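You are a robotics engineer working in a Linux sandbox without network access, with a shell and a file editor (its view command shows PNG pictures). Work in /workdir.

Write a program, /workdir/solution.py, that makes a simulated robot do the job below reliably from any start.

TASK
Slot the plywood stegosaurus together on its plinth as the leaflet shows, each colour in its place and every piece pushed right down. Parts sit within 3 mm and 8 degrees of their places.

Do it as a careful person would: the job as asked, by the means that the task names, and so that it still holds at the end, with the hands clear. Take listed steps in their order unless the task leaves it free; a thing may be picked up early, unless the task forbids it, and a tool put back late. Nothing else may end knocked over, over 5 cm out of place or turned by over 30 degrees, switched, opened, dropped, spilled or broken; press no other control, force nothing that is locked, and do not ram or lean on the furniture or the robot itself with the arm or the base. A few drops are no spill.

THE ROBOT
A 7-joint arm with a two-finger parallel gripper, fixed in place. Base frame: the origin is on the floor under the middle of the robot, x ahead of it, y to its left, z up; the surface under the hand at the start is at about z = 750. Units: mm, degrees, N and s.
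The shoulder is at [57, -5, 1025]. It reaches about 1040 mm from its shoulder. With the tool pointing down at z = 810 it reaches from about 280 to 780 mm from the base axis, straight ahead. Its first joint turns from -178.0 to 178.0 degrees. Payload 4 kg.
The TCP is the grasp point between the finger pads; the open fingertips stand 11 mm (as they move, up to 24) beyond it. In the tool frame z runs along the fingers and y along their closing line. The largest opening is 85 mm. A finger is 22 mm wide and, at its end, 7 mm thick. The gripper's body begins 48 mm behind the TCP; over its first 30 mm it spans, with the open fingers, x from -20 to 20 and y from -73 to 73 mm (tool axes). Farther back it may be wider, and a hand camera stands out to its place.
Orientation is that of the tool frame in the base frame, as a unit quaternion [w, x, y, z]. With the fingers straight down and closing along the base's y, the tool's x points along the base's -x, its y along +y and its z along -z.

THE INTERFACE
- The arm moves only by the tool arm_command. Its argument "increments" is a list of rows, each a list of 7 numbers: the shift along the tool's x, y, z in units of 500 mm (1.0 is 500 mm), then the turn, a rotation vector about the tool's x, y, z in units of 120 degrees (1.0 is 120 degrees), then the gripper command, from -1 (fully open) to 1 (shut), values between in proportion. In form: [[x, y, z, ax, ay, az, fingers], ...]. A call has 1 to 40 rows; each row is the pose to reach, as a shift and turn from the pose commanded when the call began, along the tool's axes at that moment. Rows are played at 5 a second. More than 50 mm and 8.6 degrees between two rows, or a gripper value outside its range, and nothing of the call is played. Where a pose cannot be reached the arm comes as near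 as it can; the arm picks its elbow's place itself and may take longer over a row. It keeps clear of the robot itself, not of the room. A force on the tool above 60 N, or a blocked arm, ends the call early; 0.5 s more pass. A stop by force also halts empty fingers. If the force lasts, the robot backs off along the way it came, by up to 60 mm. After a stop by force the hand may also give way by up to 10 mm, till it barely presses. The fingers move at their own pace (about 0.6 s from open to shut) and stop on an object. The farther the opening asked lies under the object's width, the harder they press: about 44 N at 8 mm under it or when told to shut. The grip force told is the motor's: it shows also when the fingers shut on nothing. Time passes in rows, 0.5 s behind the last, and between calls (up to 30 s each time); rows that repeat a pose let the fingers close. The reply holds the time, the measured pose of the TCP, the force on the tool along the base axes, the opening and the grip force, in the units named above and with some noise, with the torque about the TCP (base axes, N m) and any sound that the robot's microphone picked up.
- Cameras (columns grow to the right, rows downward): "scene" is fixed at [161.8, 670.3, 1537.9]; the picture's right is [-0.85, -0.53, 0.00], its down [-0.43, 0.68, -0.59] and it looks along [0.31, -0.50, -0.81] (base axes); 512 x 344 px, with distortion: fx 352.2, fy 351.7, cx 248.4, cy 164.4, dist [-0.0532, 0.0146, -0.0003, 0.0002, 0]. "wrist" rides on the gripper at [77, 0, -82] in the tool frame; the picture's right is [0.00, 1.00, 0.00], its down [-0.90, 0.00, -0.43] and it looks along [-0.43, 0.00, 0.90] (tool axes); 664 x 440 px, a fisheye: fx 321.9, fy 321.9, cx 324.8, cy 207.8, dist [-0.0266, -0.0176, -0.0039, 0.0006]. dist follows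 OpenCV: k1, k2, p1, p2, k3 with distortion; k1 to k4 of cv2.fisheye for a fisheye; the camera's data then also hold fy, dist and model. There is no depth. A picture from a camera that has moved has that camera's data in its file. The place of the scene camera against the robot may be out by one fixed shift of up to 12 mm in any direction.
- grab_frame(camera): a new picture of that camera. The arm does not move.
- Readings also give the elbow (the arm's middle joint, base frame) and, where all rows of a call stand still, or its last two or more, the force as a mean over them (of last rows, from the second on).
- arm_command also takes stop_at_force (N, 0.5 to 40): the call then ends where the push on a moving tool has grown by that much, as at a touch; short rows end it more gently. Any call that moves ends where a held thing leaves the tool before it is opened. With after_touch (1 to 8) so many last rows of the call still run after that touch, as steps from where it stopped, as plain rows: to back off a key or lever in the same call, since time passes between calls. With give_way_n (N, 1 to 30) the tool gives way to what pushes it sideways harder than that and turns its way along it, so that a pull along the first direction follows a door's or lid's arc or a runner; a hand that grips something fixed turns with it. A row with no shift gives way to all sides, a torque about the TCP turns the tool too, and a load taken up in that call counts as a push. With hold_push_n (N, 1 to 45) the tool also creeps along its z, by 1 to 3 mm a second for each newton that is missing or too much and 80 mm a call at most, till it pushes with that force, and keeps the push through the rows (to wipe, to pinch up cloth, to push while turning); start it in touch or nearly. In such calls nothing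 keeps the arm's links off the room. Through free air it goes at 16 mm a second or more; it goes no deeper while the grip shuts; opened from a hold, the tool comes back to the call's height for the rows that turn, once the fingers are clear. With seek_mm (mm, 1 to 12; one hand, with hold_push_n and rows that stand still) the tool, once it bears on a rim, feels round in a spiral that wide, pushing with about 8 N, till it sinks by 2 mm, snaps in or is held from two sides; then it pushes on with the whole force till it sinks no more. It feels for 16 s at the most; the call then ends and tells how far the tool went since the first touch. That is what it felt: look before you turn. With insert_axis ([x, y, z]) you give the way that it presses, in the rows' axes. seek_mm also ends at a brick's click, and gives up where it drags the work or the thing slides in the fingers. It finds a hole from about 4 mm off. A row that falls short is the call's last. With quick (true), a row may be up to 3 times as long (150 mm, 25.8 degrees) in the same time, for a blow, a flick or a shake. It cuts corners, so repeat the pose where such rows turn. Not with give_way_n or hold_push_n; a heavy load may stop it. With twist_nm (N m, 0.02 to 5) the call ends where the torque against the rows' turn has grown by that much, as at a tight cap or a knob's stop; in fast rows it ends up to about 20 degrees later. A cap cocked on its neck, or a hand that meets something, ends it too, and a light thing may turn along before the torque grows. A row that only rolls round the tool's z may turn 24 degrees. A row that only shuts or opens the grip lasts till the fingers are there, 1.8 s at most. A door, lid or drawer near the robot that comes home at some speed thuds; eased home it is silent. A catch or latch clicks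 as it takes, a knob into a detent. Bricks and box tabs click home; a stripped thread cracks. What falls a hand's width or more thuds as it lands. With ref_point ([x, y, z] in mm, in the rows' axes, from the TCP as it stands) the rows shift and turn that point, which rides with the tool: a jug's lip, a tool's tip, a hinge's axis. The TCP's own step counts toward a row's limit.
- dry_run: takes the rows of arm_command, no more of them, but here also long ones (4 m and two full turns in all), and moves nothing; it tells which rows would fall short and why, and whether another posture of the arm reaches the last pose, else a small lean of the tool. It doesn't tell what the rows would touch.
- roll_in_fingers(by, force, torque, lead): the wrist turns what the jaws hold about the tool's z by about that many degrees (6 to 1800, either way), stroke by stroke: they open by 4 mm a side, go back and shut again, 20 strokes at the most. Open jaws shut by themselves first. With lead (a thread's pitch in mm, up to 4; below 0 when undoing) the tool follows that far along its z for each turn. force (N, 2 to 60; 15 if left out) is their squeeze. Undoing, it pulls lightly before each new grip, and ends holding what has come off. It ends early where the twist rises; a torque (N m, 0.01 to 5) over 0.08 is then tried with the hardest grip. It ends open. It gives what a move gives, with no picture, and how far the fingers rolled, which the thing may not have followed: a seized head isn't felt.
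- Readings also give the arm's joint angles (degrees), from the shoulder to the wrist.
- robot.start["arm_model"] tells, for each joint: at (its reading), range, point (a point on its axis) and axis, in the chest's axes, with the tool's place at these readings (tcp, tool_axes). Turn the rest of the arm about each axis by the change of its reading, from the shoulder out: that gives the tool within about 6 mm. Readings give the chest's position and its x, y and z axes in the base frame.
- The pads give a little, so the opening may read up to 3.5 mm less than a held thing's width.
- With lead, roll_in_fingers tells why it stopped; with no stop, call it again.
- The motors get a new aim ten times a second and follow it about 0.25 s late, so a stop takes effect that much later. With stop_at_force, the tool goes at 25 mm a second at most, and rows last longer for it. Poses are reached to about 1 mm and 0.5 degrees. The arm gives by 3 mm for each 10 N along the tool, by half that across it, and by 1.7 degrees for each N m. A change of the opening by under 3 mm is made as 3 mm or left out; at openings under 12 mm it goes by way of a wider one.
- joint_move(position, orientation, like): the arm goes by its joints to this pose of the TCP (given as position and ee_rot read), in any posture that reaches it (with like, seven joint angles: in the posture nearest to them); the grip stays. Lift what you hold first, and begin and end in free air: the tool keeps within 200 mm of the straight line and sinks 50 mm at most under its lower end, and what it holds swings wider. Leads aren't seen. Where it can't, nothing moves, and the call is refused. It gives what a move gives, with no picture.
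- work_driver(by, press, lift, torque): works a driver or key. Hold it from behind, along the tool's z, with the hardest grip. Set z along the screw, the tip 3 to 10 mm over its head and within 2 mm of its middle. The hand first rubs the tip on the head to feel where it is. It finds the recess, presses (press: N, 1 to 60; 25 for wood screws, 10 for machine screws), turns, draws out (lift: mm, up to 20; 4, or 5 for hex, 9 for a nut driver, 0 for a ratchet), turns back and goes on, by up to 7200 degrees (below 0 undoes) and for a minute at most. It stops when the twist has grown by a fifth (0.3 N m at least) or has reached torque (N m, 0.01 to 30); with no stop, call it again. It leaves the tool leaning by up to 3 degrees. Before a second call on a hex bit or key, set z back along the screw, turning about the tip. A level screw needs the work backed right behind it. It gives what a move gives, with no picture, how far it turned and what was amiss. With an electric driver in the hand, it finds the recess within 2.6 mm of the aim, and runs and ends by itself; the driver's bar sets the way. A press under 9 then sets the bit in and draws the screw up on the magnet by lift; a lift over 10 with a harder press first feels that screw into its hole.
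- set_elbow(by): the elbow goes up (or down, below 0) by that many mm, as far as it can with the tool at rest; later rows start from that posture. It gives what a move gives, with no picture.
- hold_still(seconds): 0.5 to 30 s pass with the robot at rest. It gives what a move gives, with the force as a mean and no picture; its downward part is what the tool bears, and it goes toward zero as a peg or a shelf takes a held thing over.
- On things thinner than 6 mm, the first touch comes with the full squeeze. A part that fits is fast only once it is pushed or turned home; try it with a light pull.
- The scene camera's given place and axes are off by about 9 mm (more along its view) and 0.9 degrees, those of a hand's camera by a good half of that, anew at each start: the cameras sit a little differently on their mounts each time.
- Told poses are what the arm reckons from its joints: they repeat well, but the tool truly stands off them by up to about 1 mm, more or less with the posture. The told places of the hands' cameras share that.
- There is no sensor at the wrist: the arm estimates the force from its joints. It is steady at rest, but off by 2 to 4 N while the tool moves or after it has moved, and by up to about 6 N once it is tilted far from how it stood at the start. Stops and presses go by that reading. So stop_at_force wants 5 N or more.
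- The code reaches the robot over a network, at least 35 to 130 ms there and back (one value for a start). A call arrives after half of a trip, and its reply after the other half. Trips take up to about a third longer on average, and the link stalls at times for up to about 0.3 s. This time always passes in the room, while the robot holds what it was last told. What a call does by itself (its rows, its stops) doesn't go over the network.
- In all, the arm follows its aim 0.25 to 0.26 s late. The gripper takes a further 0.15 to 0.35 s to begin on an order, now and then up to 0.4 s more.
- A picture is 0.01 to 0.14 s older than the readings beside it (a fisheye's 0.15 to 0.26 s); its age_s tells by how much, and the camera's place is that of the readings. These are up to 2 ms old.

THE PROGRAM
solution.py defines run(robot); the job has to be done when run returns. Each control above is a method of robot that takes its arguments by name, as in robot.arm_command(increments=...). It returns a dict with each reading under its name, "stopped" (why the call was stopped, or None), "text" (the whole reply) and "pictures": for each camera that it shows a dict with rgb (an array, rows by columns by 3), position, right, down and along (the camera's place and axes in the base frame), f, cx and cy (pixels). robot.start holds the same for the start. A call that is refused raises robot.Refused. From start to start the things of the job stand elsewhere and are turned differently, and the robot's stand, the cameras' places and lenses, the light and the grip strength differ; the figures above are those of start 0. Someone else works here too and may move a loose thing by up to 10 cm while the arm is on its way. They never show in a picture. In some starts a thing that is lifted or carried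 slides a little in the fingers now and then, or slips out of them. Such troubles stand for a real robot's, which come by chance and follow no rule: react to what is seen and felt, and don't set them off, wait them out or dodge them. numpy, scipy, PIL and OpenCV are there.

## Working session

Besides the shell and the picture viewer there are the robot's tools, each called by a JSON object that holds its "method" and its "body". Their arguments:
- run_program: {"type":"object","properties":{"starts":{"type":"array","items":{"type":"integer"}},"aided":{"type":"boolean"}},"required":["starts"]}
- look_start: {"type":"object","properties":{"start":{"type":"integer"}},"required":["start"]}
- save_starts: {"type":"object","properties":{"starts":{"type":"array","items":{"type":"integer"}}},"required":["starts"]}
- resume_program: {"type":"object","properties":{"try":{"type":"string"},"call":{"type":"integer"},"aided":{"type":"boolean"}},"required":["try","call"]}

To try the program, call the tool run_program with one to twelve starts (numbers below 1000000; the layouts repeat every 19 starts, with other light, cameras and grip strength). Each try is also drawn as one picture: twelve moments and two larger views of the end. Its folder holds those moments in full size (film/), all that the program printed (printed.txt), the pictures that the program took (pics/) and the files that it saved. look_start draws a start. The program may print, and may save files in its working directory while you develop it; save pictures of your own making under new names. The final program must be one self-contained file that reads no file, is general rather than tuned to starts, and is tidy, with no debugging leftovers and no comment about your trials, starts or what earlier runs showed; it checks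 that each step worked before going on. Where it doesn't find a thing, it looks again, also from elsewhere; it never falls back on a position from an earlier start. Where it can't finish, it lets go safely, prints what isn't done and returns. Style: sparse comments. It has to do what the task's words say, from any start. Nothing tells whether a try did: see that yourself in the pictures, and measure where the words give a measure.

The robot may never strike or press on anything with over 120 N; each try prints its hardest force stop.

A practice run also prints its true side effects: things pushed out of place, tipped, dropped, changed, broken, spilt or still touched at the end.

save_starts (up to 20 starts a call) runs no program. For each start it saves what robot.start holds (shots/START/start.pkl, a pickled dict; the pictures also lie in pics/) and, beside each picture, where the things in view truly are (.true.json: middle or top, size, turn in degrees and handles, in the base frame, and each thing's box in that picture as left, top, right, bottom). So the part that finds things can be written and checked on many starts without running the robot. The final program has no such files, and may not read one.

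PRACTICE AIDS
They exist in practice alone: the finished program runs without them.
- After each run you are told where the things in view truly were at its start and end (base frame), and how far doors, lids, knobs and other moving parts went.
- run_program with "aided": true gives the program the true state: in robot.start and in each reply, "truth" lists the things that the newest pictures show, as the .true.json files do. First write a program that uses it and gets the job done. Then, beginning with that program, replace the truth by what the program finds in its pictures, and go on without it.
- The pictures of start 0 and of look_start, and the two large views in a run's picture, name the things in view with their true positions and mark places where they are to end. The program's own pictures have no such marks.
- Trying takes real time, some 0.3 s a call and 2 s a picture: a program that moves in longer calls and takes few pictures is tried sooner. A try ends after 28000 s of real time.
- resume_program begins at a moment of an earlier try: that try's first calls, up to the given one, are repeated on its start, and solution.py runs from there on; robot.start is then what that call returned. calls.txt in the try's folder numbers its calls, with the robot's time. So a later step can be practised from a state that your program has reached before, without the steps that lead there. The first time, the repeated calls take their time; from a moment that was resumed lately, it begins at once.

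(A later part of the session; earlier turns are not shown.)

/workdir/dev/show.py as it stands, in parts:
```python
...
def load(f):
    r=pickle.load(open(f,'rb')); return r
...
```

View /workdir/v/a.png

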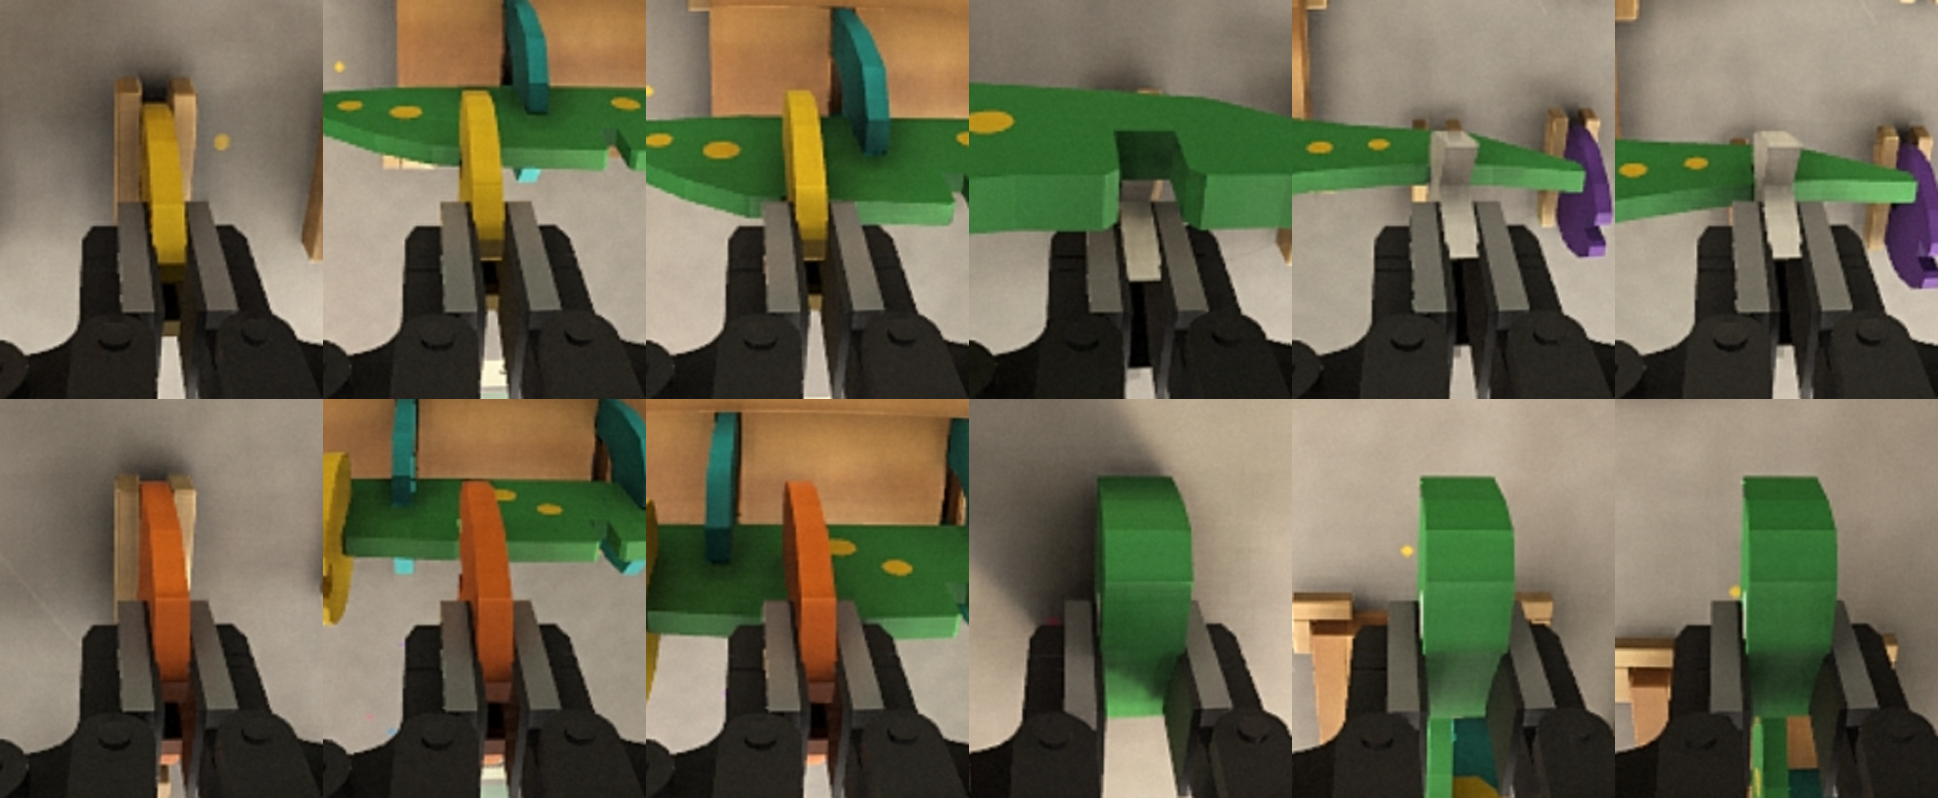

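```bash
cd /workdir; ls; ls runs; wc -l src/*.py dev/*.py; cat src/a_geom.py
```

```text
dev
pics
runs
shots
solution.py
src
start0
v
002_start4
003_start0
004_start0
005_start0
006_start0
007_start0
  154 src/a_geom.py
  258 src/b_see.py
  108 src/c_arm.py
   60 dev/cal0.py
   27 dev/cam.py
   23 dev/colstat.py
    9 dev/hooks.py
   33 dev/lib.py
   46 dev/mini.py
   28 dev/outl.py
   10 dev/show.py
   12 dev/t1.py
   23 dev/t2.py
  791 total
"""Slots the plywood stegosaurus together on its plinth, guided by the hand camera."""
import cv2
import numpy as np
from scipy.spatial.transform import Rotation

UP = np.array([0.0, 0.0, 1.0])
TABLE_Z = 750.0
BOARD_Z = 759.0


# ---------------------------------------------------------------- poses

def turn(x=0.0, y=0.0, z=0.0):
    return Rotation.from_rotvec([x, y, z], degrees=True).as_matrix()


def pose(place=(0, 0, 0), axes=np.eye(3)):
    T = np.eye(4)
    T[:3, :3], T[:3, 3] = axes, place
    return T


def inv(T):
    return pose(-T[:3, :3].T @ T[:3, 3], T[:3, :3].T)


def apply(T, points):
    return np.asarray(points, float) @ T[:3, :3].T + T[:3, 3]


def shifted(T, by):
    return pose(T[:3, 3] + by, T[:3, :3])


def rotvec(R):
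    return Rotation.from_matrix(R[:3, :3]).as_rotvec(degrees=True)


def offset(A, B):
    """Shift and turn that take A to B, in A's axes."""
    D = inv(A) @ B
    return np.r_[D[:3, 3], rotvec(D)]


def step(d):
    return pose(d[:3], turn(*d[3:6]))


def heading(T):
    return np.degrees(np.arctan2(T[1, 0], T[0, 0]))


def norm(v):
    return np.linalg.norm(v, axis=-1)


# ---------------------------------------------------------------- the kit

class Shape:
    """An outline in x and z, drawn out along y."""

    def __init__(self, outline, thickness, rims=()):
        p = np.array(outline, float)
        if np.sum(p[:, 0] * np.roll(p[:, 1], -1) - p[:, 1] * np.roll(p[:, 0], -1)) < 0:
            p = p[::-1]
        self.outline, self.half = p, thickness / 2
        self.low = np.array([p[:, 0].min(), -self.half, p[:, 1].min()])
        self.high = np.array([p[:, 0].max(), self.half, p[:, 1].max()])
        self.middle = (self.low + self.high) / 2
        self.radius = norm(self.high - self.middle)
        a = np.insert(p, 1, 0.0, axis=1)
        b = np.roll(a, -1, axis=0)
        out = np.cross(b - a, [0, -1, 0]) / norm(b - a)[:, None]
        y = np.array([0.0, 1.0, 0.0])
        self.corners = np.vstack([a + y * self.half, a - y * self.half])
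        edges = [(a[i] + s * y * self.half, b[i] + s * y * self.half, s * y, out[i])
                 for i in range(len(a)) for s in (-1, 1)]
        edges += [(a[i] - y * self.half, a[i] + y * self.half, out[i - 1], out[i]) for i in range(len(a))]
        edges += [(np.array(u, float), np.array(v, float), n, n) for u, v, n in rims]
        rows = []
        for u, v, n1, n2 in edges:
            length = norm(v - u)
            count = int((length - 1) / (1.5 if self.radius < 60 else 2.5))
            for t in (np.arange(count) + 1) / (count + 1):
                rows.append([u + (v - u) * t, (v - u) / length, n1, n2])
        self.points, self.along, self.face1, self.face2 = np.array(rows or np.zeros((0, 4, 3))).transpose(1, 0, 2)

    def covers(self, xz):
        a, b = self.outline, np.roll(self.outline, -1, axis=0)
        x, z = xz[:, :1], xz[:, 1:]
        cut = a[:, 0] + (z - a[:, 1]) * (b[:, 0] - a[:, 0]) / (b[:, 1] - a[:, 1] + 1e-9)
        return (((a[:, 1] > z) != (b[:, 1] > z)) & (x < cut)).sum(1) % 2 == 1

    def blocks(self, points, eye):
        """Which of the lines from the points to the eye pass through the shape."""
        ray = eye - points
        ray = np.where(np.abs(ray) < 1e-9, 1e-9, ray)
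        t1, t2 = (self.low - points) / ray, (self.high - points) / ray
        enter = np.maximum(np.minimum(t1, t2).max(1), 0)
        leave = np.minimum(np.maximum(t1, t2).min(1), 1)
        hit = enter < leave
        if hit.any() and len(self.outline) > 4:
            u = (points + ray * enter[:, None])[hit][:, ::2]
            d = (ray * (leave - enter)[:, None])[hit][:, None, ::2]
            e = np.roll(self.outline, -1, axis=0) - self.outline
            w = self.outline - u[:, None]
            det = d[..., 0] * e[:, 1] - d[..., 1] * e[:, 0] + 1e-12
            s = (w[..., 0] * e[:, 1] - w[..., 1] * e[:, 0]) / det
            t = (w[..., 0] * d[..., 1] - w[..., 1] * d[..., 0]) / det
            hit[hit] = ((s > 0) & (s < 1) & (t > 0) & (t < 1)).any(1) | self.covers(u + d[:, 0] / 2)
        return hit


def box(x, y, z, rims=()):
    return Shape([(-x / 2, 0), (x / 2, 0), (x / 2, z), (-x / 2, z)], y, rims)


def mirrored(half):
    return half + [(-x, z) for x, z in half[::-1] if x]


def slot(x, mouth, floor):
    """A slot's corners, running anticlockwise round the outline."""
    s = np.sign(floor - mouth)
    side = [(4.8, mouth), (3.2, mouth + 1.6 * s), (3.2, floor)]
    return [(x - s * u, z) for u, z in side] + [(x + s * u, z) for u, z in side[::-1]]


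def slotted(side, floor_below=None, floor_above=None):
    below = slot(0, 0, floor_below)[3:] if floor_below else []
    above = slot(0, side[-1][1], floor_above)[:3] if floor_above else []
    return Shape(mirrored(below + side + above), 6)


def rim(x, half_x, half_y, z, facing):
    c = [(x + a * half_x, b * half_y, z) for a, b in ((-1, -1), (1, -1), (1, 1), (-1, 1))]
    return [(c[i - 1], c[i], facing * UP) for i in range(4)]


LEG = slotted([(0, 36), (7, 33.7), (11.7, 24), (13, 0), (28, 0), (29, 1.5), (29, 38), (25, 61.5), (14, 72)], None, 58)
BIG_RIB = slotted([(19.6, 0), (25.2, 6.4), (28, 19.2), (27, 39.7), (20.7, 55), (8.7, 64)], 18, 54)
SMALL_RIB = slotted([(14.7, 0), (20.2, 6.7), (23, 19), (22.2, 31.4), (16.2, 47), (8.8, 56)], 18, 46)
BIG_PLATE = slotted([(11, 0), (17.5, 18.5), (17.3, 28.7), (4, 50), (0, 52)], 10)
SMALL_PLATE = slotted([(11, 0), (17.5, 14.2), (17.4, 23.6), (4, 40.3), (0, 42)], 10)
TAIL = slotted([(10, 0), (18, 16), (27, 40), (27, 42), (14, 33), (11.5, 54), (10.5, 54), (5, 32), (0, 30)], 12)
BODY = Shape([(-168, 40), (-168, 36), (-140, 16), (-104, 10), (-70, 0)] + slot(-40, 0, 14) + slot(40, 0, 14)
             + [(76, 0), (142, 10), (142, 35), (141, 36), (127, 36), (126, 35), (126, 22), (119, 22), (107, 27),
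                (88, 40), (72, 48)] + slot(60, 48.8, 36) + slot(20, 52, 36) + slot(-20, 51.8, 36)
             + slot(-60, 49, 36) + [(-70, 48.5), (-99, 39.5), (-116, 36.4)] + slot(-131, 36, 26.3)
             + [(-145, 36.3)], 6)
HEAD = Shape([(-15, 0), (34, 0), (38, 3), (38, 8), (34, 14), (20, 19), (8, 26), (-5.5, 26), (-12.5, 21.5),
              (-15, 12)], 15, rim(0, 8.3, 3.3, 0, -1))
PLINTH = box(170, 84, 18, rim(-40, 3.3, 29.5, 18, 1) + rim(40, 3.3, 29.5, 18, 1))
STAND = box(44, 19, 12)
```

```bash
cd /workdir; cat src/b_see.py
```

```text
# ---------------------------------------------------------------- seeing

# hue, its tolerance, least and most saturation, once the board is made grey
COLOURS = {
    "red": (4, 10, 0.55, 2), "orange": (24, 10, 0.62, 2), "yellow": (51, 13, 0.58, 2),
    "green": (126, 20, 0.40, 2), "teal": (181, 16, 0.42, 2), "blue": (220, 15, 0.45, 2),
    "purple": (266, 18, 0.33, 2), "pink": (331, 15, 0.27, 2), "wood": (33, 10, 0.36, 0.72),
    "white": (0, 999, -1, 0.17),
}


def ramp(x):
    return np.clip(x + 0.5, 0, 1)


def likeness(rgb, colour):
    """How well balanced pixels (the board is 1, 1, 1) match a colour, from 0 to 1."""
    hue, width, low, high = COLOURS[colour]
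    h, s, v = np.moveaxis(cv2.cvtColor(np.maximum(rgb, 0) / 4, cv2.COLOR_RGB2HSV), -1, 0)
    away = np.abs((h - hue + 180) % 360 - 180)
    bright = ramp((4 * v - 1.15) / 0.15) if colour == "white" else ramp((4 * v - 0.16) / 0.1)
    return ramp((width - away) / (0.5 * width)) * ramp((s - low) / 0.12) * ramp((high - s) / 0.1) * bright


class Thing:
    def __init__(self, name, shape, colour, T=None):
        self.name, self.shape, self.colour, self.T = name, shape, colour, T
        self.grip = None

    def at(self, view):
        return self.T if self.grip is None else view.tool @ self.grip

    def middle(self):
        return apply(self.T, self.shape.middle)


def fingertip(opening):
    """How far the fingertips stand beyond the TCP."""
    return np.sqrt(57.15 ** 2 - (opening / 2 - 6) ** 2) - 32.9


def hand_parts(tool, opening):
    tip = fingertip(opening)
    parts = [Thing("palm", box(76, 130, 60), None, tool @ pose((0, 0, -108)))]
    for s in (-1, 1):
        parts += [Thing("finger", box(24, 8.5, 39), None, tool @ pose((0, s * (opening / 2 + 3.75), tip - 38))),
                  Thing("finger", box(20, 17, 32), None, tool @ pose((0, s * (opening / 2 + 9), tip - 40))),
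                  Thing("link", box(40, 70, 40), None, tool @ pose((0, s * (opening / 2 + 36), tip - 72)))]
    return parts


class Camera:
    """What is learnt about the hand camera: its shift and turn on the mount, and its lens."""

    def __init__(self):
        self.mount = np.eye(4)
        self.lens = np.zeros(4)


class View:
    def __init__(self, picture, camera, tool=None, opening=85.0):
        self.picture, self.camera, self.tool, self.opening = picture, camera, tool, opening
        axes = np.array([picture["right"], picture["down"], picture["along"]], float).T
        self.told = pose(picture["position"], Rotation.from_matrix(axes).as_matrix())
        self.error = np.zeros(6)
        self.hand = [] if tool is None else hand_parts(tool, opening)
        rgb = np.asarray(picture["rgb"], np.float32)
        self.size = np.array(rgb.shape[1::-1])
        self.rgb = rgb / self.grey(rgb)
        self.maps = {}

    @staticmethod
    def grey(rgb):
        px = rgb[::3, ::3].reshape(-1, 3)
        px = px[(px.max(1) < 240) & (px.min(1) > 75)]
        grey = np.array([170, 162, 151], np.float32)
        for limit in (0.2, 0.14, 0.1, 0.1):
            q = px / grey
            plain = px[1 - q.min(1) / q.max(1) < limit]
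            if len(plain) > 100:
                grey = np.median(plain, axis=0)
        return grey

    def frame(self):
        T = self.told @ self.camera.mount
        return pose(T[:3, 3] + self.error[:3], turn(*self.error[3:]) @ T[:3, :3])

    def project(self, points):
        p, lens = self.picture, self.camera.lens
        q = apply(inv(self.frame()), points)
        r = np.hypot(q[..., 0], q[..., 1]) + 1e-9
        t = np.minimum(np.arctan2(r, q[..., 2]), 1.3)
        k = p["dist"]
        if p["model"] == "fisheye":
            d = t * (1 + (k[0] + lens[3]) * t ** 2 + k[1] * t ** 4 + k[2] * t ** 6 + k[3] * t ** 8)
        else:
            t = np.tan(t)
            d = t * (1 + k[0] * t ** 2 + k[1] * t ** 4 + k[4] * t ** 6)
        scale = np.array([p["f"], p["fy"]]) * (1 + lens[0])
        return q[..., :2] * (d / r)[..., None] * scale + [p["cx"] + lens[1], p["cy"] + lens[2]]

    def shows(self, uv, margin=4):
        inside = ((uv > margin) & (uv < self.size - margin)).all(-1)
        return inside & (norm(uv - [self.picture["cx"], self.picture["cy"]]) < self.size[0] * 0.49 - margin)

    def unhidden(self, points, things):
        eye = self.frame()[:3, 3]
        ray = eye - points
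        ray /= norm(ray)[:, None]
        seen = np.ones(len(points), bool)
        for thing in list(things) + self.hand:
            T = thing.at(self)
            if T is None:
                continue
            to = apply(T, thing.shape.middle) - points
            near = seen & (norm(np.cross(to, ray)) < thing.shape.radius)
            if near.any():
                back = inv(T)
                seen[near] = ~thing.shape.blocks(apply(back, points[near]), apply(back, eye))
        return seen

    def map(self, colour):
        if colour not in self.maps:
            self.maps[colour] = likeness(self.rgb, colour).astype(np.float32)
        return self.maps[colour]


def sample(image, uv):
    flat = np.asarray(uv, np.float32).reshape(-1, 2)
    count = len(flat)
    flat = np.resize(flat, (count // 512 + 1, 512, 2))
    got = cv2.remap(image, flat[..., 0].copy(), flat[..., 1].copy(), cv2.INTER_LINEAR)
    return got.reshape(-1, *image.shape[2:])[:count].reshape(*np.shape(uv)[:-1], *image.shape[2:])


def visible_edges(view, thing, others):
    """Points on the edges that the view should show, with their outward normals in the picture."""
    shape, T = thing.shape, thing.at(view)
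    ray = apply(inv(T), view.frame()[:3, 3]) - shape.points
    ray /= norm(ray)[:, None]
    c1, c2 = (ray * shape.face1).sum(1), (ray * shape.face2).sum(1)
    bend = (shape.face1 * shape.face2).sum(1)
    outline = (c1 > 0) != (c2 > 0)
    keep = outline | ((c1 > 0) & ((bend < 0.97) | (bend > 0.9999)))
    out = (shape.face1 + shape.face2) / 2
    points = apply(T, shape.points)
    keep &= view.shows(view.project(points))
    keep[keep] = view.unhidden(apply(T, (shape.points + 0.25 * out + 0.1 * ray)[keep]),
                               [thing] + [o for o in others if o is not thing])
    points, R = points[keep], T[:3, :3]
    uv = view.project(points)
    along = view.project(points + 0.1 * shape.along[keep] @ R.T) - uv
    across = along[:, ::-1] * [1, -1] / (norm(along)[:, None] + 1e-9)
    side = view.project(points + 0.1 * out[keep] @ R.T) - uv
    across *= np.where((across * side).sum(1) < 0, -1, 1)[:, None]
    weight = np.minimum(norm(along) / 0.2, 1)
    return np.flatnonzero(keep), uv, across, outline[keep], weight


def find_edges(view, thing, edges, reach):
    """Searches across each expected edge for the real one."""
    index, uv, across, outline, weight = edges
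    k = np.arange(-reach - 2.5, reach + 2.6, 0.5)
    line = uv[:, None] + across[:, None] * k[:, None]
    along = across[:, None, ::-1] * [1, -1]
    rgb = sum(sample(view.rgb, line + s * along) for s in (-0.8, 0, 0.8)) / 3
    slope = norm(rgb[:, 3:] - rgb[:, :-3])
    middle, before, after = slope[:, 3:-3], slope[:, 2:-4], slope[:, 4:-2]
    where = (k[3:] + k[:-3])[3:-3] / 2
    score = np.minimum(middle, 0.3) + 0.1 * middle
    if thing.colour not in ("white", None):
        own = likeness(rgb, thing.colour)
        inner, outer = own[:, :-9], own[:, 9:]
        if thing.colour == "wood":
            score = score * (0.1 + np.maximum(inner, outer))
        else:
            score = score * np.where(outline[:, None], inner * (1.25 - outer), inner * outer)
    score = score * (middle >= before) * (middle > after) * (middle > 0.05) * np.exp(-(where / reach) ** 2)
    rows, best = np.arange(len(uv)), score.argmax(1)
    a, b, c = before[rows, best], middle[rows, best], after[rows, best]
    found = where[best] + np.clip(0.25 * (a - c) / np.minimum(a - 2 * b + c, -1e-6), -0.25, 0.25)
    return uv + across * found[:, None], weight * np.minimum(score[rows, best] / 0.1, 1) * (score[rows, best] > 0.015)


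MOUNT_PLAY = np.array([10, 10, 10, 1.0, 1.0, 1.0])
LENS_PLAY = np.array([0.01, 2.0, 2.0, 0.01])
ARM_PLAY = np.array([0.25, 0.25, 0.25, 0.04, 0.04, 0.04])


def fit(views, plays, others, reaches=(6, 4, 2.5, 1.5), calibrate=False):
    """Moves the things in plays, each by about its play, till their edges lie on those in the views."""
    things = list(plays)
    camera = views[0].camera
    first = 6 * len(things)
    spread = [np.asarray(plays[t], float) for t in things]
    if calibrate:
        spread += [MOUNT_PLAY, LENS_PLAY] + [ARM_PLAY] * len(views)
    spread = np.maximum(np.concatenate(spread), 1e-4)
    moved = np.zeros(len(spread))
    if calibrate:
        moved[first:] = np.r_[offset(np.eye(4), camera.mount), camera.lens, np.ravel([v.error for v in views])]
    for reach in reaches:
        matches = []
        for j, view in enumerate(views):
            for i, thing in enumerate(things):
                edges = visible_edges(view, thing, others)
                if len(edges[0]) > 3:
                    target, weight = find_edges(view, thing, edges, reach)
                    matches.append((j, i, thing.shape.points[edges[0]], edges[2], target, weight))
        for _ in range(3):
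            H, g = np.diag(spread ** -2), moved / spread ** 2
            for j, i, local, across, target, weight in matches:
                view, T = views[j], things[i].at(views[j])
                points = apply(T, local)
                uv = view.project(points)
                miss = ((uv - target) * across).sum(1)
                pull = np.stack([((view.project(points + 0.01 * e) - uv) * across).sum(1) for e in np.eye(3)], 1) * 100
                J = [pull @ T[:3, :3], np.radians(np.cross(local, pull @ T[:3, :3]))]
                columns = list(range(6 * i, 6 * i + 6))
                if calibrate:
                    C = view.frame()
                    swing = -np.radians(np.cross(points - C[:3, 3], pull))
                    centred = uv - [view.picture["cx"], view.picture["cy"]]
                    zoom = (centred * across).sum(1)[:, None]
                    J += [-pull @ C[:3, :3], swing @ C[:3, :3], zoom, across,
                          zoom * (norm(centred)[:, None] / view.picture["f"]) ** 2, -pull, swing]
                    columns += [*range(first, first + 10), *range(first + 10 + 6 * j, first + 16 + 6 * j)]
                J = np.hstack(J)
                w = weight / (1 + (miss / (0.3 * reach)) ** 2) / max(1.0, reach / 4) ** 2
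                H[np.ix_(columns, columns)] += (J.T * w) @ J
                g[columns] += J.T @ (w * miss)
            d = -np.linalg.solve(H, g)
            moved += d
            for i, thing in enumerate(things):
                if thing.grip is None:
                    thing.T = thing.T @ step(d[6 * i:6 * i + 6])
                else:
                    thing.grip = thing.grip @ step(d[6 * i:6 * i + 6])
            if calibrate:
                camera.mount = camera.mount @ step(d[first:first + 6])
                camera.lens = camera.lens + d[first + 6:first + 10]
                for j, view in enumerate(views):
                    view.error = view.error + d[first + 10 + 6 * j:first + 16 + 6 * j]


def agreement(views, thing, others):
    """The share of the thing's outline that the views bear out, and how much of it they show."""
    good = total = 0.0
    for view in views:
        edges = visible_edges(view, thing, others)
        if len(edges[0]) > 3:
            target, weight = find_edges(view, thing, edges, 2)
            use = edges[4] * (edges[3] | (thing.colour == "wood"))
            good += (use * (weight > 0) * (norm(target - edges[1]) < 1.25)).sum()
            total += use.sum()
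    return good / max(total, 1), total
```

```bash
cd /workdir; cat src/c_arm.py; cat dev/hooks.py; cat dev/lib.py; tail -n 120 solution.py
```

```text
# ---------------------------------------------------------------- moving

DOWN = np.diag([-1.0, 1.0, -1.0])


class Trouble(Exception):
    """A step did not go as planned; the caller looks again and decides."""


class Kinematics:
    def __init__(self, start):
        model = start["arm_model"]
        self.chest = pose(start["chest position"], np.array(start["chest axes"], float).T)
        self.zero, self.limits = np.array(model["at"]), np.array(model["range"])
        self.points, self.axes = np.array(model["point"]), np.array(model["axis"])
        self.axes /= norm(self.axes)[:, None]
        self.tool = pose(model["tcp"], Rotation.from_matrix(np.array(model["tool_axes"]).T).as_matrix())
        self.shoulder = apply(self.chest, [*self.points[0, :2], self.points[1, 2]])
        self.hand_length = norm(self.points[5] - model["tcp"])
        self.span = norm(self.points[3] - self.points[1]) + norm(self.points[5] - self.points[3])

    def forward(self, q):
        T, points, axes = self.chest, [], []
        turns = Rotation.from_rotvec(self.axes * (q - self.zero)[:, None], degrees=True).as_matrix()
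        for p, a, R in zip(self.points, self.axes, turns):
            points.append(apply(T, p))
            axes.append(T[:3, :3] @ a)
            T = T @ pose(p - R @ p, R)
        return T @ self.tool, np.array(points), np.array(axes)

    def spare_reach(self, T):
        return self.span - norm(T[:3, 3] - self.hand_length * T[:3, 2] - self.shoulder)

    def posture(self, T):
        """Joint angles for the pose with the elbow up, or None."""
        if self.spare_reach(T) < 8:
            return None
        wrist = T[:3, 3] - self.hand_length * T[:3, 2] - self.shoulder
        swing = np.degrees(np.arctan2(wrist[1], wrist[0]))
        roll = np.degrees(np.arctan2(-T[0, 1], T[1, 1]))
        q = np.array([swing, 35, 0, 80, 0, 65, (roll - swing) % 360 - 180])
        free = [0, 1, 3, 4, 5, 6]
        for _ in range(40):
            now, points, axes = self.forward(q)
            miss = np.r_[(T[:3, 3] - now[:3, 3]) / 300, np.radians(rotvec(T[:3, :3] @ now[:3, :3].T))]
            if norm(miss) < 2e-3:
                q = (q + 180) % 360 - 180
                return q if (q > self.limits[:, 0] + 6).all() and (q < self.limits[:, 1] - 6).all() else None
            J = np.hstack([np.cross(axes, now[:3, 3] - points) / 300, axes]).T[:, free]
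            d = np.degrees(np.linalg.solve(J.T @ J + 1e-4 * np.eye(6), J.T @ miss))
            q[free] += d * min(1, 20 / np.abs(d).max())
        return None


class Arm:
    def __init__(self, robot):
        self.robot, self.kin, self.camera = robot, Kinematics(robot.start), Camera()
        self.fingers = -1.0
        self.take(robot.start)

    def take(self, reply):
        w, x, y, z = reply["ee_rot"]
        self.T = pose(reply["position"], Rotation.from_quat([x, y, z, w]).as_matrix())
        self.force = np.array(reply["contact_force"], float)
        self.opening, self.joints = reply["opening"], np.array(reply["joint angles"], float)
        self.stopped = reply["stopped"]
        log("   ", self.T[:3, 3].round(1), self.force, self.opening, reply["finger_force"], reply["time_s"], reply["stopped"], [l for l in reply["text"].split("\n") if l.split(":")[0] not in KNOWN])

    def play(self, steps, **options):
        rows = [[float(v) for v in (*(s[:3] / 500), *(s[3:] / 120), self.fingers)] for s in steps]
        self.take(self.robot.arm_command(increments=rows, **options))

    def go(self, T, pace=35.0, rest=0, **options):
        """Straight to the pose, by about pace mm a row."""
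        d = offset(self.T, T)
        count = int(np.ceil(max(norm(d[:3]) / pace, norm(d[3:]) / 6.5, 1)))
        share = np.arange(1, count + 1) / count
        if count > 3:
            speed = np.r_[0.4, np.ones(count - 1), 0.4]
            share = np.cumsum(speed) / speed.sum()
        if len(share) + rest > 40:
            self.go(self.T @ step(d / 2), pace, **options)
            return self.stopped or self.go(T, pace, rest, **options)
        self.play([d * s for s in share] + [d] * rest, **options)

    def settle(self, T, within=0.15):
        for _ in range(4):
            d = offset(self.T, T)
            if norm(d[:3]) < within and norm(d[3:]) < 0.25:
                break
            self.go(T)

    def swing(self, T):
        x, y, z, w = Rotation.from_matrix(T[:3, :3]).as_quat()
        self.take(self.robot.joint_move(position=T[:3, 3].tolist(), orientation=[float(v) for v in (w, x, y, z)],
                                        like=self.kin.posture(T).tolist()))

    def set_fingers(self, opening):
        self.fingers = 1 - 2 * opening / 85
        self.play([np.zeros(6)] * 2)

    def look(self):
        picture = self.robot.grab_frame(camera="wrist")["pictures"]["wrist"]
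        view = View(picture, self.camera, self.T, self.opening)
        keep(view)
        return view
import pickle
np.set_printoptions(suppress=True, linewidth=200, precision=2)
KNOWN = ["time_s","position","ee_rot","contact_force","torque","opening","finger_force","joint angles","elbow","chest position","chest axes","joints allow a turn about the tool's z of"]
def log(*a): print(*a)
_n = [0]
def keep(view):
    _n[0] += 1
    print("    view", _n[0])
    pickle.dump(dict(pictures=dict(wrist=view.picture), tool=view.tool, opening=view.opening, mount=view.camera.mount), open(f"view{_n[0]}.pkl", "wb"))
import pickle, numpy as np, cv2, glob
np.set_printoptions(suppress=True,linewidth=200,precision=2)
for f in sorted(glob.glob('/workdir/src/*.py')): exec(compile(open(f).read(),f,'exec'))
from dev.show import grid, up, load
def tool_of(r):
    q=r['ee_rot'];return pose(r['position'],Rotation.from_quat([q[1],q[2],q[3],q[0]]).as_matrix())
def vw(f,camera):
    r=load(f);p=r['pictures']['wrist'];rd=r.get('reading',r)
    if 'position' in rd: return View(p,camera,tool_of(rd),rd['opening'])
    v=View(p,camera);M=pose((77,0,-82),Rotation.from_matrix(np.array([[0,1,0],[-.9021,0,-.4316],[-.4316,0,.9021]]).T).as_matrix())
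    return View(p,camera,v.told@inv(M),85)
def overlay(v,things,others,k=2,crop=None,hand=False):
    im=up(np.ascontiguousarray(v.picture['rgb'][...,::-1]),k)
    for t in list(things)+(v.hand if hand else []):
        if t.at(v) is None: continue
        e=visible_edges(v,t,others) if t not in v.hand else None
        if e is None:
            for u in v.project(apply(t.T,t.shape.points)): cv2.circle(im,tuple(int(x) for x in (u+.5)*k),0,(0,255,255),-1)
            continue
        for u,o in zip(e[1],e[3]): cv2.circle(im,tuple(int(round(x*4)) for x in (u+.5)*k-.5),3,(255,255,255) if o else (0,0,0),-1,cv2.LINE_AA,2)
    if crop: im=im[int(crop[1]*k):int(crop[3]*k),int(crop[0]*k):int(crop[2]*k)]
    return im
def world(px,py):
    L=[('plinth',PLINTH,'wood',0,0,90),('leg1',LEG,'teal',-40,190,0),('leg2',LEG,'teal',-40,245,0),('body',BODY,'green',105,10,90),('yellow',SMALL_RIB,'yellow',-40,-245,0),('orange',BIG_RIB,'orange',60,-190,0),('red',BIG_RIB,'red',-40,-300,0),('purple',SMALL_RIB,'purple',-40,-190,0),('pink1',SMALL_PLATE,'pink',-40,300,0),('blue1',BIG_PLATE,'blue',60,215,90),('blue2',BIG_PLATE,'blue',60,-265,90),('pink2',SMALL_PLATE,'pink',60,295,90),('tail',TAIL,'white',-45,-135,0)]
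    th=[Thing(n,s,c,pose((px+x,py+y,759),turn(z=a))) for n,s,c,x,y,a in L]
    st=[Thing('stand',STAND if t.name!='body' else box(120,19,12),None,t.T.copy()) for t in th[1:]]
    return th,st
def V(run,n,camera=None):
    d=glob.glob(f'/workdir/runs/{run:03d}_*')[0]
    r=load(f'{d}/view{n}.pkl')
    if camera is None: camera=Camera();camera.mount=r['mount']
    return View(r['pictures']['wrist'],camera,r['tool'],r['opening'])
def bgr(v): return np.ascontiguousarray(v.picture['rgb'][...,::-1])

    def posture(self, T):
        """Joint angles for the pose with the elbow up, or None."""
        if self.spare_reach(T) < 8:
            return None
        wrist = T[:3, 3] - self.hand_length * T[:3, 2] - self.shoulder
        swing = np.degrees(np.arctan2(wrist[1], wrist[0]))
        roll = np.degrees(np.arctan2(-T[0, 1], T[1, 1]))
        q = np.array([swing, 35, 0, 80, 0, 65, (roll - swing) % 360 - 180])
        free = [0, 1, 3, 4, 5, 6]
        for _ in range(40):
            now, points, axes = self.forward(q)
            miss = np.r_[(T[:3, 3] - now[:3, 3]) / 300, np.radians(rotvec(T[:3, :3] @ now[:3, :3].T))]
            if norm(miss) < 2e-3:
                q = (q + 180) % 360 - 180
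                return q if (q > self.limits[:, 0] + 6).all() and (q < self.limits[:, 1] - 6).all() else None
            J = np.hstack([np.cross(axes, now[:3, 3] - points) / 300, axes]).T[:, free]
            d = np.degrees(np.linalg.solve(J.T @ J + 1e-4 * np.eye(6), J.T @ miss))
            q[free] += d * min(1, 20 / np.abs(d).max())
        return None


class Arm:
    def __init__(self, robot):
        self.robot, self.kin, self.camera = robot, Kinematics(robot.start), Camera()
        self.fingers = -1.0
        self.take(robot.start)

    def take(self, reply):
        w, x, y, z = reply["ee_rot"]
        self.T = pose(reply["position"], Rotation.from_quat([x, y, z, w]).as_matrix())
        self.force = np.array(reply["contact_force"], float)
        self.opening, self.joints = reply["opening"], np.array(reply["joint angles"], float)
        self.stopped = reply["stopped"]
        log("   ", self.T[:3, 3].round(1), self.force, self.opening, reply["finger_force"], reply["time_s"], reply["stopped"], [l for l in reply["text"].split("\n") if l.split(":")[0] not in KNOWN])

    def play(self, steps, **options):
        rows = [[float(v) for v in (*(s[:3] / 500), *(s[3:] / 120), self.fingers)] for s in steps]
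        self.take(self.robot.arm_command(increments=rows, **options))

    def go(self, T, pace=35.0, rest=0, **options):
        """Straight to the pose, by about pace mm a row."""
        d = offset(self.T, T)
        count = int(np.ceil(max(norm(d[:3]) / pace, norm(d[3:]) / 6.5, 1)))
        share = np.arange(1, count + 1) / count
        if count > 3:
            speed = np.r_[0.4, np.ones(count - 1), 0.4]
            share = np.cumsum(speed) / speed.sum()
        if len(share) + rest > 40:
            self.go(self.T @ step(d / 2), pace, **options)
            return self.stopped or self.go(T, pace, rest, **options)
        self.play([d * s for s in share] + [d] * rest, **options)

    def settle(self, T, within=0.15):
        for _ in range(4):
            d = offset(self.T, T)
            if norm(d[:3]) < within and norm(d[3:]) < 0.25:
                break
            self.go(T)

    def swing(self, T):
        x, y, z, w = Rotation.from_matrix(T[:3, :3]).as_quat()
        self.take(self.robot.joint_move(position=T[:3, 3].tolist(), orientation=[float(v) for v in (w, x, y, z)],
                                        like=self.kin.posture(T).tolist()))

    def set_fingers(self, opening):
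        self.fingers = 1 - 2 * opening / 85
        self.play([np.zeros(6)] * 2)

    def look(self):
        picture = self.robot.grab_frame(camera="wrist")["pictures"]["wrist"]
        view = View(picture, self.camera, self.T, self.opening)
        keep(view)
        return view
import pickle
np.set_printoptions(suppress=True, linewidth=200, precision=2)
KNOWN = ["time_s","position","ee_rot","contact_force","torque","opening","finger_force","joint angles","elbow","chest position","chest axes","joints allow a turn about the tool's z of"]
def log(*a): print(*a)
_n = [0]
def keep(view):
    _n[0] += 1
    print("    view", _n[0])
    pickle.dump(dict(pictures=dict(wrist=view.picture), tool=view.tool, opening=view.opening, mount=view.camera.mount), open(f"view{_n[0]}.pkl", "wb"))
def run(robot):
    arm = Arm(robot)
    arm.camera.mount = step(np.r_[-12.18,4.05,-3.12,-.55,.36,.02])
    P = pose((520, 245, 759), turn(z=90))
    def truth(p):
        T = robot.grab_frame(camera="wrist")["truth"]
        print("TRUTH", [(t['name'], t['centre'], t['yaw'], t['tilt'], t['foot_top_z']) for t in T if abs(t['centre'][0] - 520) < 20 and abs(t['centre'][1] - 245) < 180 and t['foot_top_z'][0] > 759.5])
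    def S(x, y, a): return pose((x, y, 759), turn(z=a))
    def G(x, z, a=0): return pose((x, 0, z + 24), turn(z=a) @ DOWN)
    across = lambda x, z: P @ pose((x, 0, z), turn(z=-90))
    z0 = 4
    jobs = [("leg", S(480, 435, 0), G(0, 44, 180), across(-40, z0), 14), ("leg", S(480, 490, 0), G(0, 44, 180), across(40, z0), 14),
            ("body", S(625, 255, 90), G(-5, 20, 180), P @ pose((0, 0, z0 + 44)), 28),
            ("yellow", S(480, 0, 0), G(0, 35, 180), across(60, z0 + 62), 31), ("orange", S(580, 55, 0), G(0, 38, 180), across(20, z0 + 62), 34),
            ("tail", S(475, 110, 0), G(0, 26, 180), across(-131, z0 + 58), 22),
            ("blue", S(580, 460, 90), G(0, 24, 180), P @ pose((20, 0, z0 + 106)), 20),
            ("head", pose((385, 537, 759), turn(z=-29)) @ pose((-11.5, 0, 0)), G(3, 4, 180), P @ pose((134, 0, z0 + 66)), 14)]
    for name, src, g, dst, depth in jobs:
        print("=====", name)
        T = src @ g
        via = shifted(T, [0, 0, 980 - T[2, 3]]); via[:2, 3] = (via[:2, 3] + [500, 245]) / 2
        arm.swing(via); arm.set_fingers(22 if name != 'head' else 40)
        arm.go(shifted(T, UP * 55)); arm.look(); arm.settle(shifted(T, UP * 55)); arm.go(T); arm.settle(T); arm.set_fingers(0); arm.look()
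        g = inv(src) @ arm.T; g[1, 3] = 0
        arm.go(shifted(T, UP * 60), 15)
        T = dst @ g
        via = shifted(T, [0, 0, depth + 40]); arm.go(pose((arm.T[:3, 3] + via[:3, 3]) / 2 * [1, 1, 0] + UP * max(via[2, 3], 930), arm.T[:3, :3])); arm.go(via)
        arm.go(shifted(T, UP * (depth + 6))); arm.settle(shifted(T, UP * (depth + 6))); arm.look()
        print("insert, nominal z", T[2, 3])
        arm.go(shifted(T, UP * -8), 3, stop_at_force=5); arm.play([np.zeros(6)] * 3)
        print("left", offset(T, arm.T)); arm.look()
        if name not in ("tail", "head"):
            arm.play([np.zeros(6)] * 8, hold_push_n=15); print("left", offset(T, arm.T))
            arm.play([np.zeros(6)] * 8, hold_push_n=1); print("left", offset(T, arm.T))
        arm.set_fingers(20 if name != 'head' else 35)
        arm.go(shifted(arm.T, UP * 50), 15); arm.look(); truth(T)
        arm.go(shifted(arm.T, UP * (990 - arm.T[2, 3])))
```

View /workdir/start0/pics/000_scene.png

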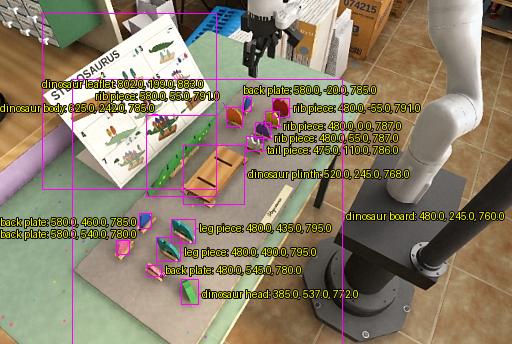

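View /workdir/start0/pics/000_wrist.png

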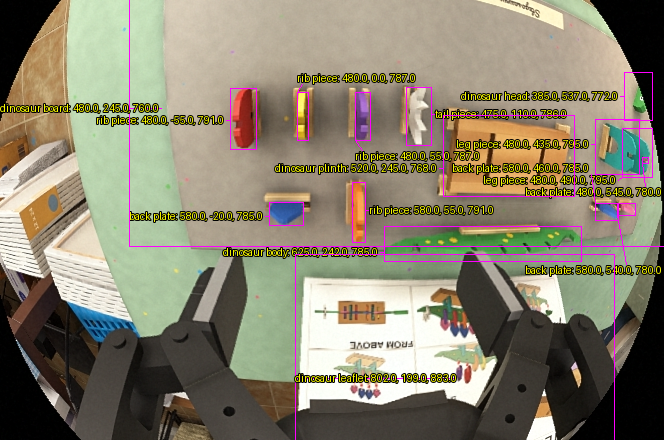

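```bash
cd /workdir; ls shots/0 shots/0/pics; ls runs/007_start0 | head -50; python -c "
import json,glob
f=glob.glob('shots/0/**/*scene*.true.json',recursive=True)[0]
d=json.load(open(f))
for t in (d if isinstance(d,list) else d['things']): print(t)
"; cat dev/show.py
```

```text
shots/0:
pics
start.pkl

shots/0/pics:
000_scene.json
000_scene.png
000_scene.true.json
000_wrist.json
000_wrist.png
000_wrist.true.json
calls.txt
film
film.png
pics
printed.txt
solution.py
view1.pkl
view10.pkl
view11.pkl
view12.pkl
view13.pkl
view14.pkl
view15.pkl
view16.pkl
view17.pkl
view18.pkl
view19.pkl
view2.pkl
view20.pkl
view21.pkl
view22.pkl
view23.pkl
view24.pkl
view25.pkl
view26.pkl
view27.pkl
view28.pkl
view29.pkl
view3.pkl
view30.pkl
view31.pkl
view32.pkl
view33.pkl
view34.pkl
view35.pkl
view36.pkl
view37.pkl
view38.pkl
view39.pkl
view4.pkl
view40.pkl
view5.pkl
view6.pkl
view7.pkl
view8.pkl
view9.pkl
{'name': 'leg piece', 'centre': [480.0, 435.0, 795.0], 'size': [58.0, 6.0, 72.0], 'yaw': 0.0, 'tilt': 0, 'foot_top_z': [759.0, 831.0], 'box': [171, 219, 195, 243]}
{'name': 'leg piece', 'centre': [480.0, 490.0, 795.0], 'size': [58.0, 6.0, 72.0], 'yaw': 0.0, 'tilt': 0, 'foot_top_z': [759.0, 831.0], 'box': [156, 237, 180, 261]}
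{'name': 'dinosaur body', 'centre': [625.0, 242.0, 785.0], 'size': [310.0, 6.0, 52.0], 'yaw': -90.0, 'tilt': 0, 'foot_top_z': [759.0, 811.0], 'box': [146, 115, 216, 196]}
{'name': 'rib piece', 'centre': [480.0, 0.0, 787.0], 'size': [46.0, 6.0, 56.0], 'yaw': 0.0, 'tilt': 0, 'foot_top_z': [759.0, 815.0], 'box': [265, 111, 279, 126]}
{'name': 'rib piece', 'centre': [580.0, 55.0, 791.0], 'size': [56.0, 6.0, 64.0], 'yaw': 0.0, 'tilt': 0, 'foot_top_z': [759.0, 823.0], 'box': [226, 107, 242, 126]}
{'name': 'rib piece', 'centre': [480.0, -55.0, 791.0], 'size': [56.0, 6.0, 64.0], 'yaw': 0.0, 'tilt': 0, 'foot_top_z': [759.0, 823.0], 'box': [272, 98, 289, 117]}
{'name': 'rib piece', 'centre': [480.0, 55.0, 787.0], 'size': [46.0, 6.0, 56.0], 'yaw': 0.0, 'tilt': 0, 'foot_top_z': [759.0, 815.0], 'box': [255, 122, 270, 138]}
{'name': 'back plate', 'centre': [480.0, 545.0, 780.0], 'size': [35.0, 6.0, 42.0], 'yaw': 0.0, 'tilt': 0, 'foot_top_z': [759.0, 801.0], 'box': [147, 265, 161, 276]}
{'name': 'back plate', 'centre': [580.0, 460.0, 785.0], 'size': [35.0, 6.0, 52.0], 'yaw': -90.0, 'tilt': 0, 'foot_top_z': [759.0, 811.0], 'box': [139, 213, 151, 228]}
{'name': 'back plate', 'centre': [580.0, -20.0, 785.0], 'size': [35.0, 6.0, 52.0], 'yaw': -90.0, 'tilt': 0, 'foot_top_z': [759.0, 811.0], 'box': [243, 97, 251, 111]}
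{'name': 'back plate', 'centre': [580.0, 540.0, 780.0], 'size': [35.0, 6.0, 42.0], 'yaw': -90.0, 'tilt': 0, 'foot_top_z': [759.0, 801.0], 'box': [116, 240, 129, 254]}
{'name': 'dinosaur head', 'centre': [385.0, 537.0, 772.0], 'size': [53.0, 15.0, 26.0], 'yaw': -29.0, 'tilt': 0, 'foot_top_z': [759.0, 785.0], 'box': [181, 279, 198, 304]}
{'name': 'tail piece', 'centre': [475.0, 110.0, 786.0], 'size': [54.0, 6.0, 54.0], 'yaw': 0.0, 'tilt': 0, 'foot_top_z': [759.0, 813.0], 'box': [246, 136, 263, 150]}
{'name': 'dinosaur plinth', 'centre': [520.0, 245.0, 768.0], 'size': [170.0, 84.0, 18.0], 'yaw': -90.0, 'tilt': 0, 'foot_top_z': [759.0, 777.0], 'box': [183, 145, 244, 204]}
{'name': 'dinosaur board', 'centre': [480.0, 245.0, 760.0], 'size': [800.0, 340.0, 21.0], 'yaw': -90.0, 'tilt': 0, 'foot_top_z': [750.0, 771.0], 'box': [72, 79, 342, 348]}
{'name': 'dinosaur leaflet', 'centre': [802.0, 199.0, 883.0], 'size': [420.0, 193.0, 265.0], 'yaw': -93.0, 'tilt': 0, 'foot_top_z': [750.0, 1015.0], 'box': [42, 13, 216, 189]}
import sys,pickle,cv2,numpy as np
def load(f):
    r=pickle.load(open(f,'rb')); return r
def img(f,cam='wrist'):
    return np.ascontiguousarray(load(f)['pictures'][cam]['rgb'][...,::-1])
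def grid(ims,n):
    ims=list(ims)
    while len(ims)%n: ims.append(ims[0]*0)
    return np.vstack([np.hstack(ims[i:i+n]) for i in range(0,len(ims),n)])
def up(im,k): return cv2.resize(im,None,fx=k,fy=k,interpolation=cv2.INTER_CUBIC)
```

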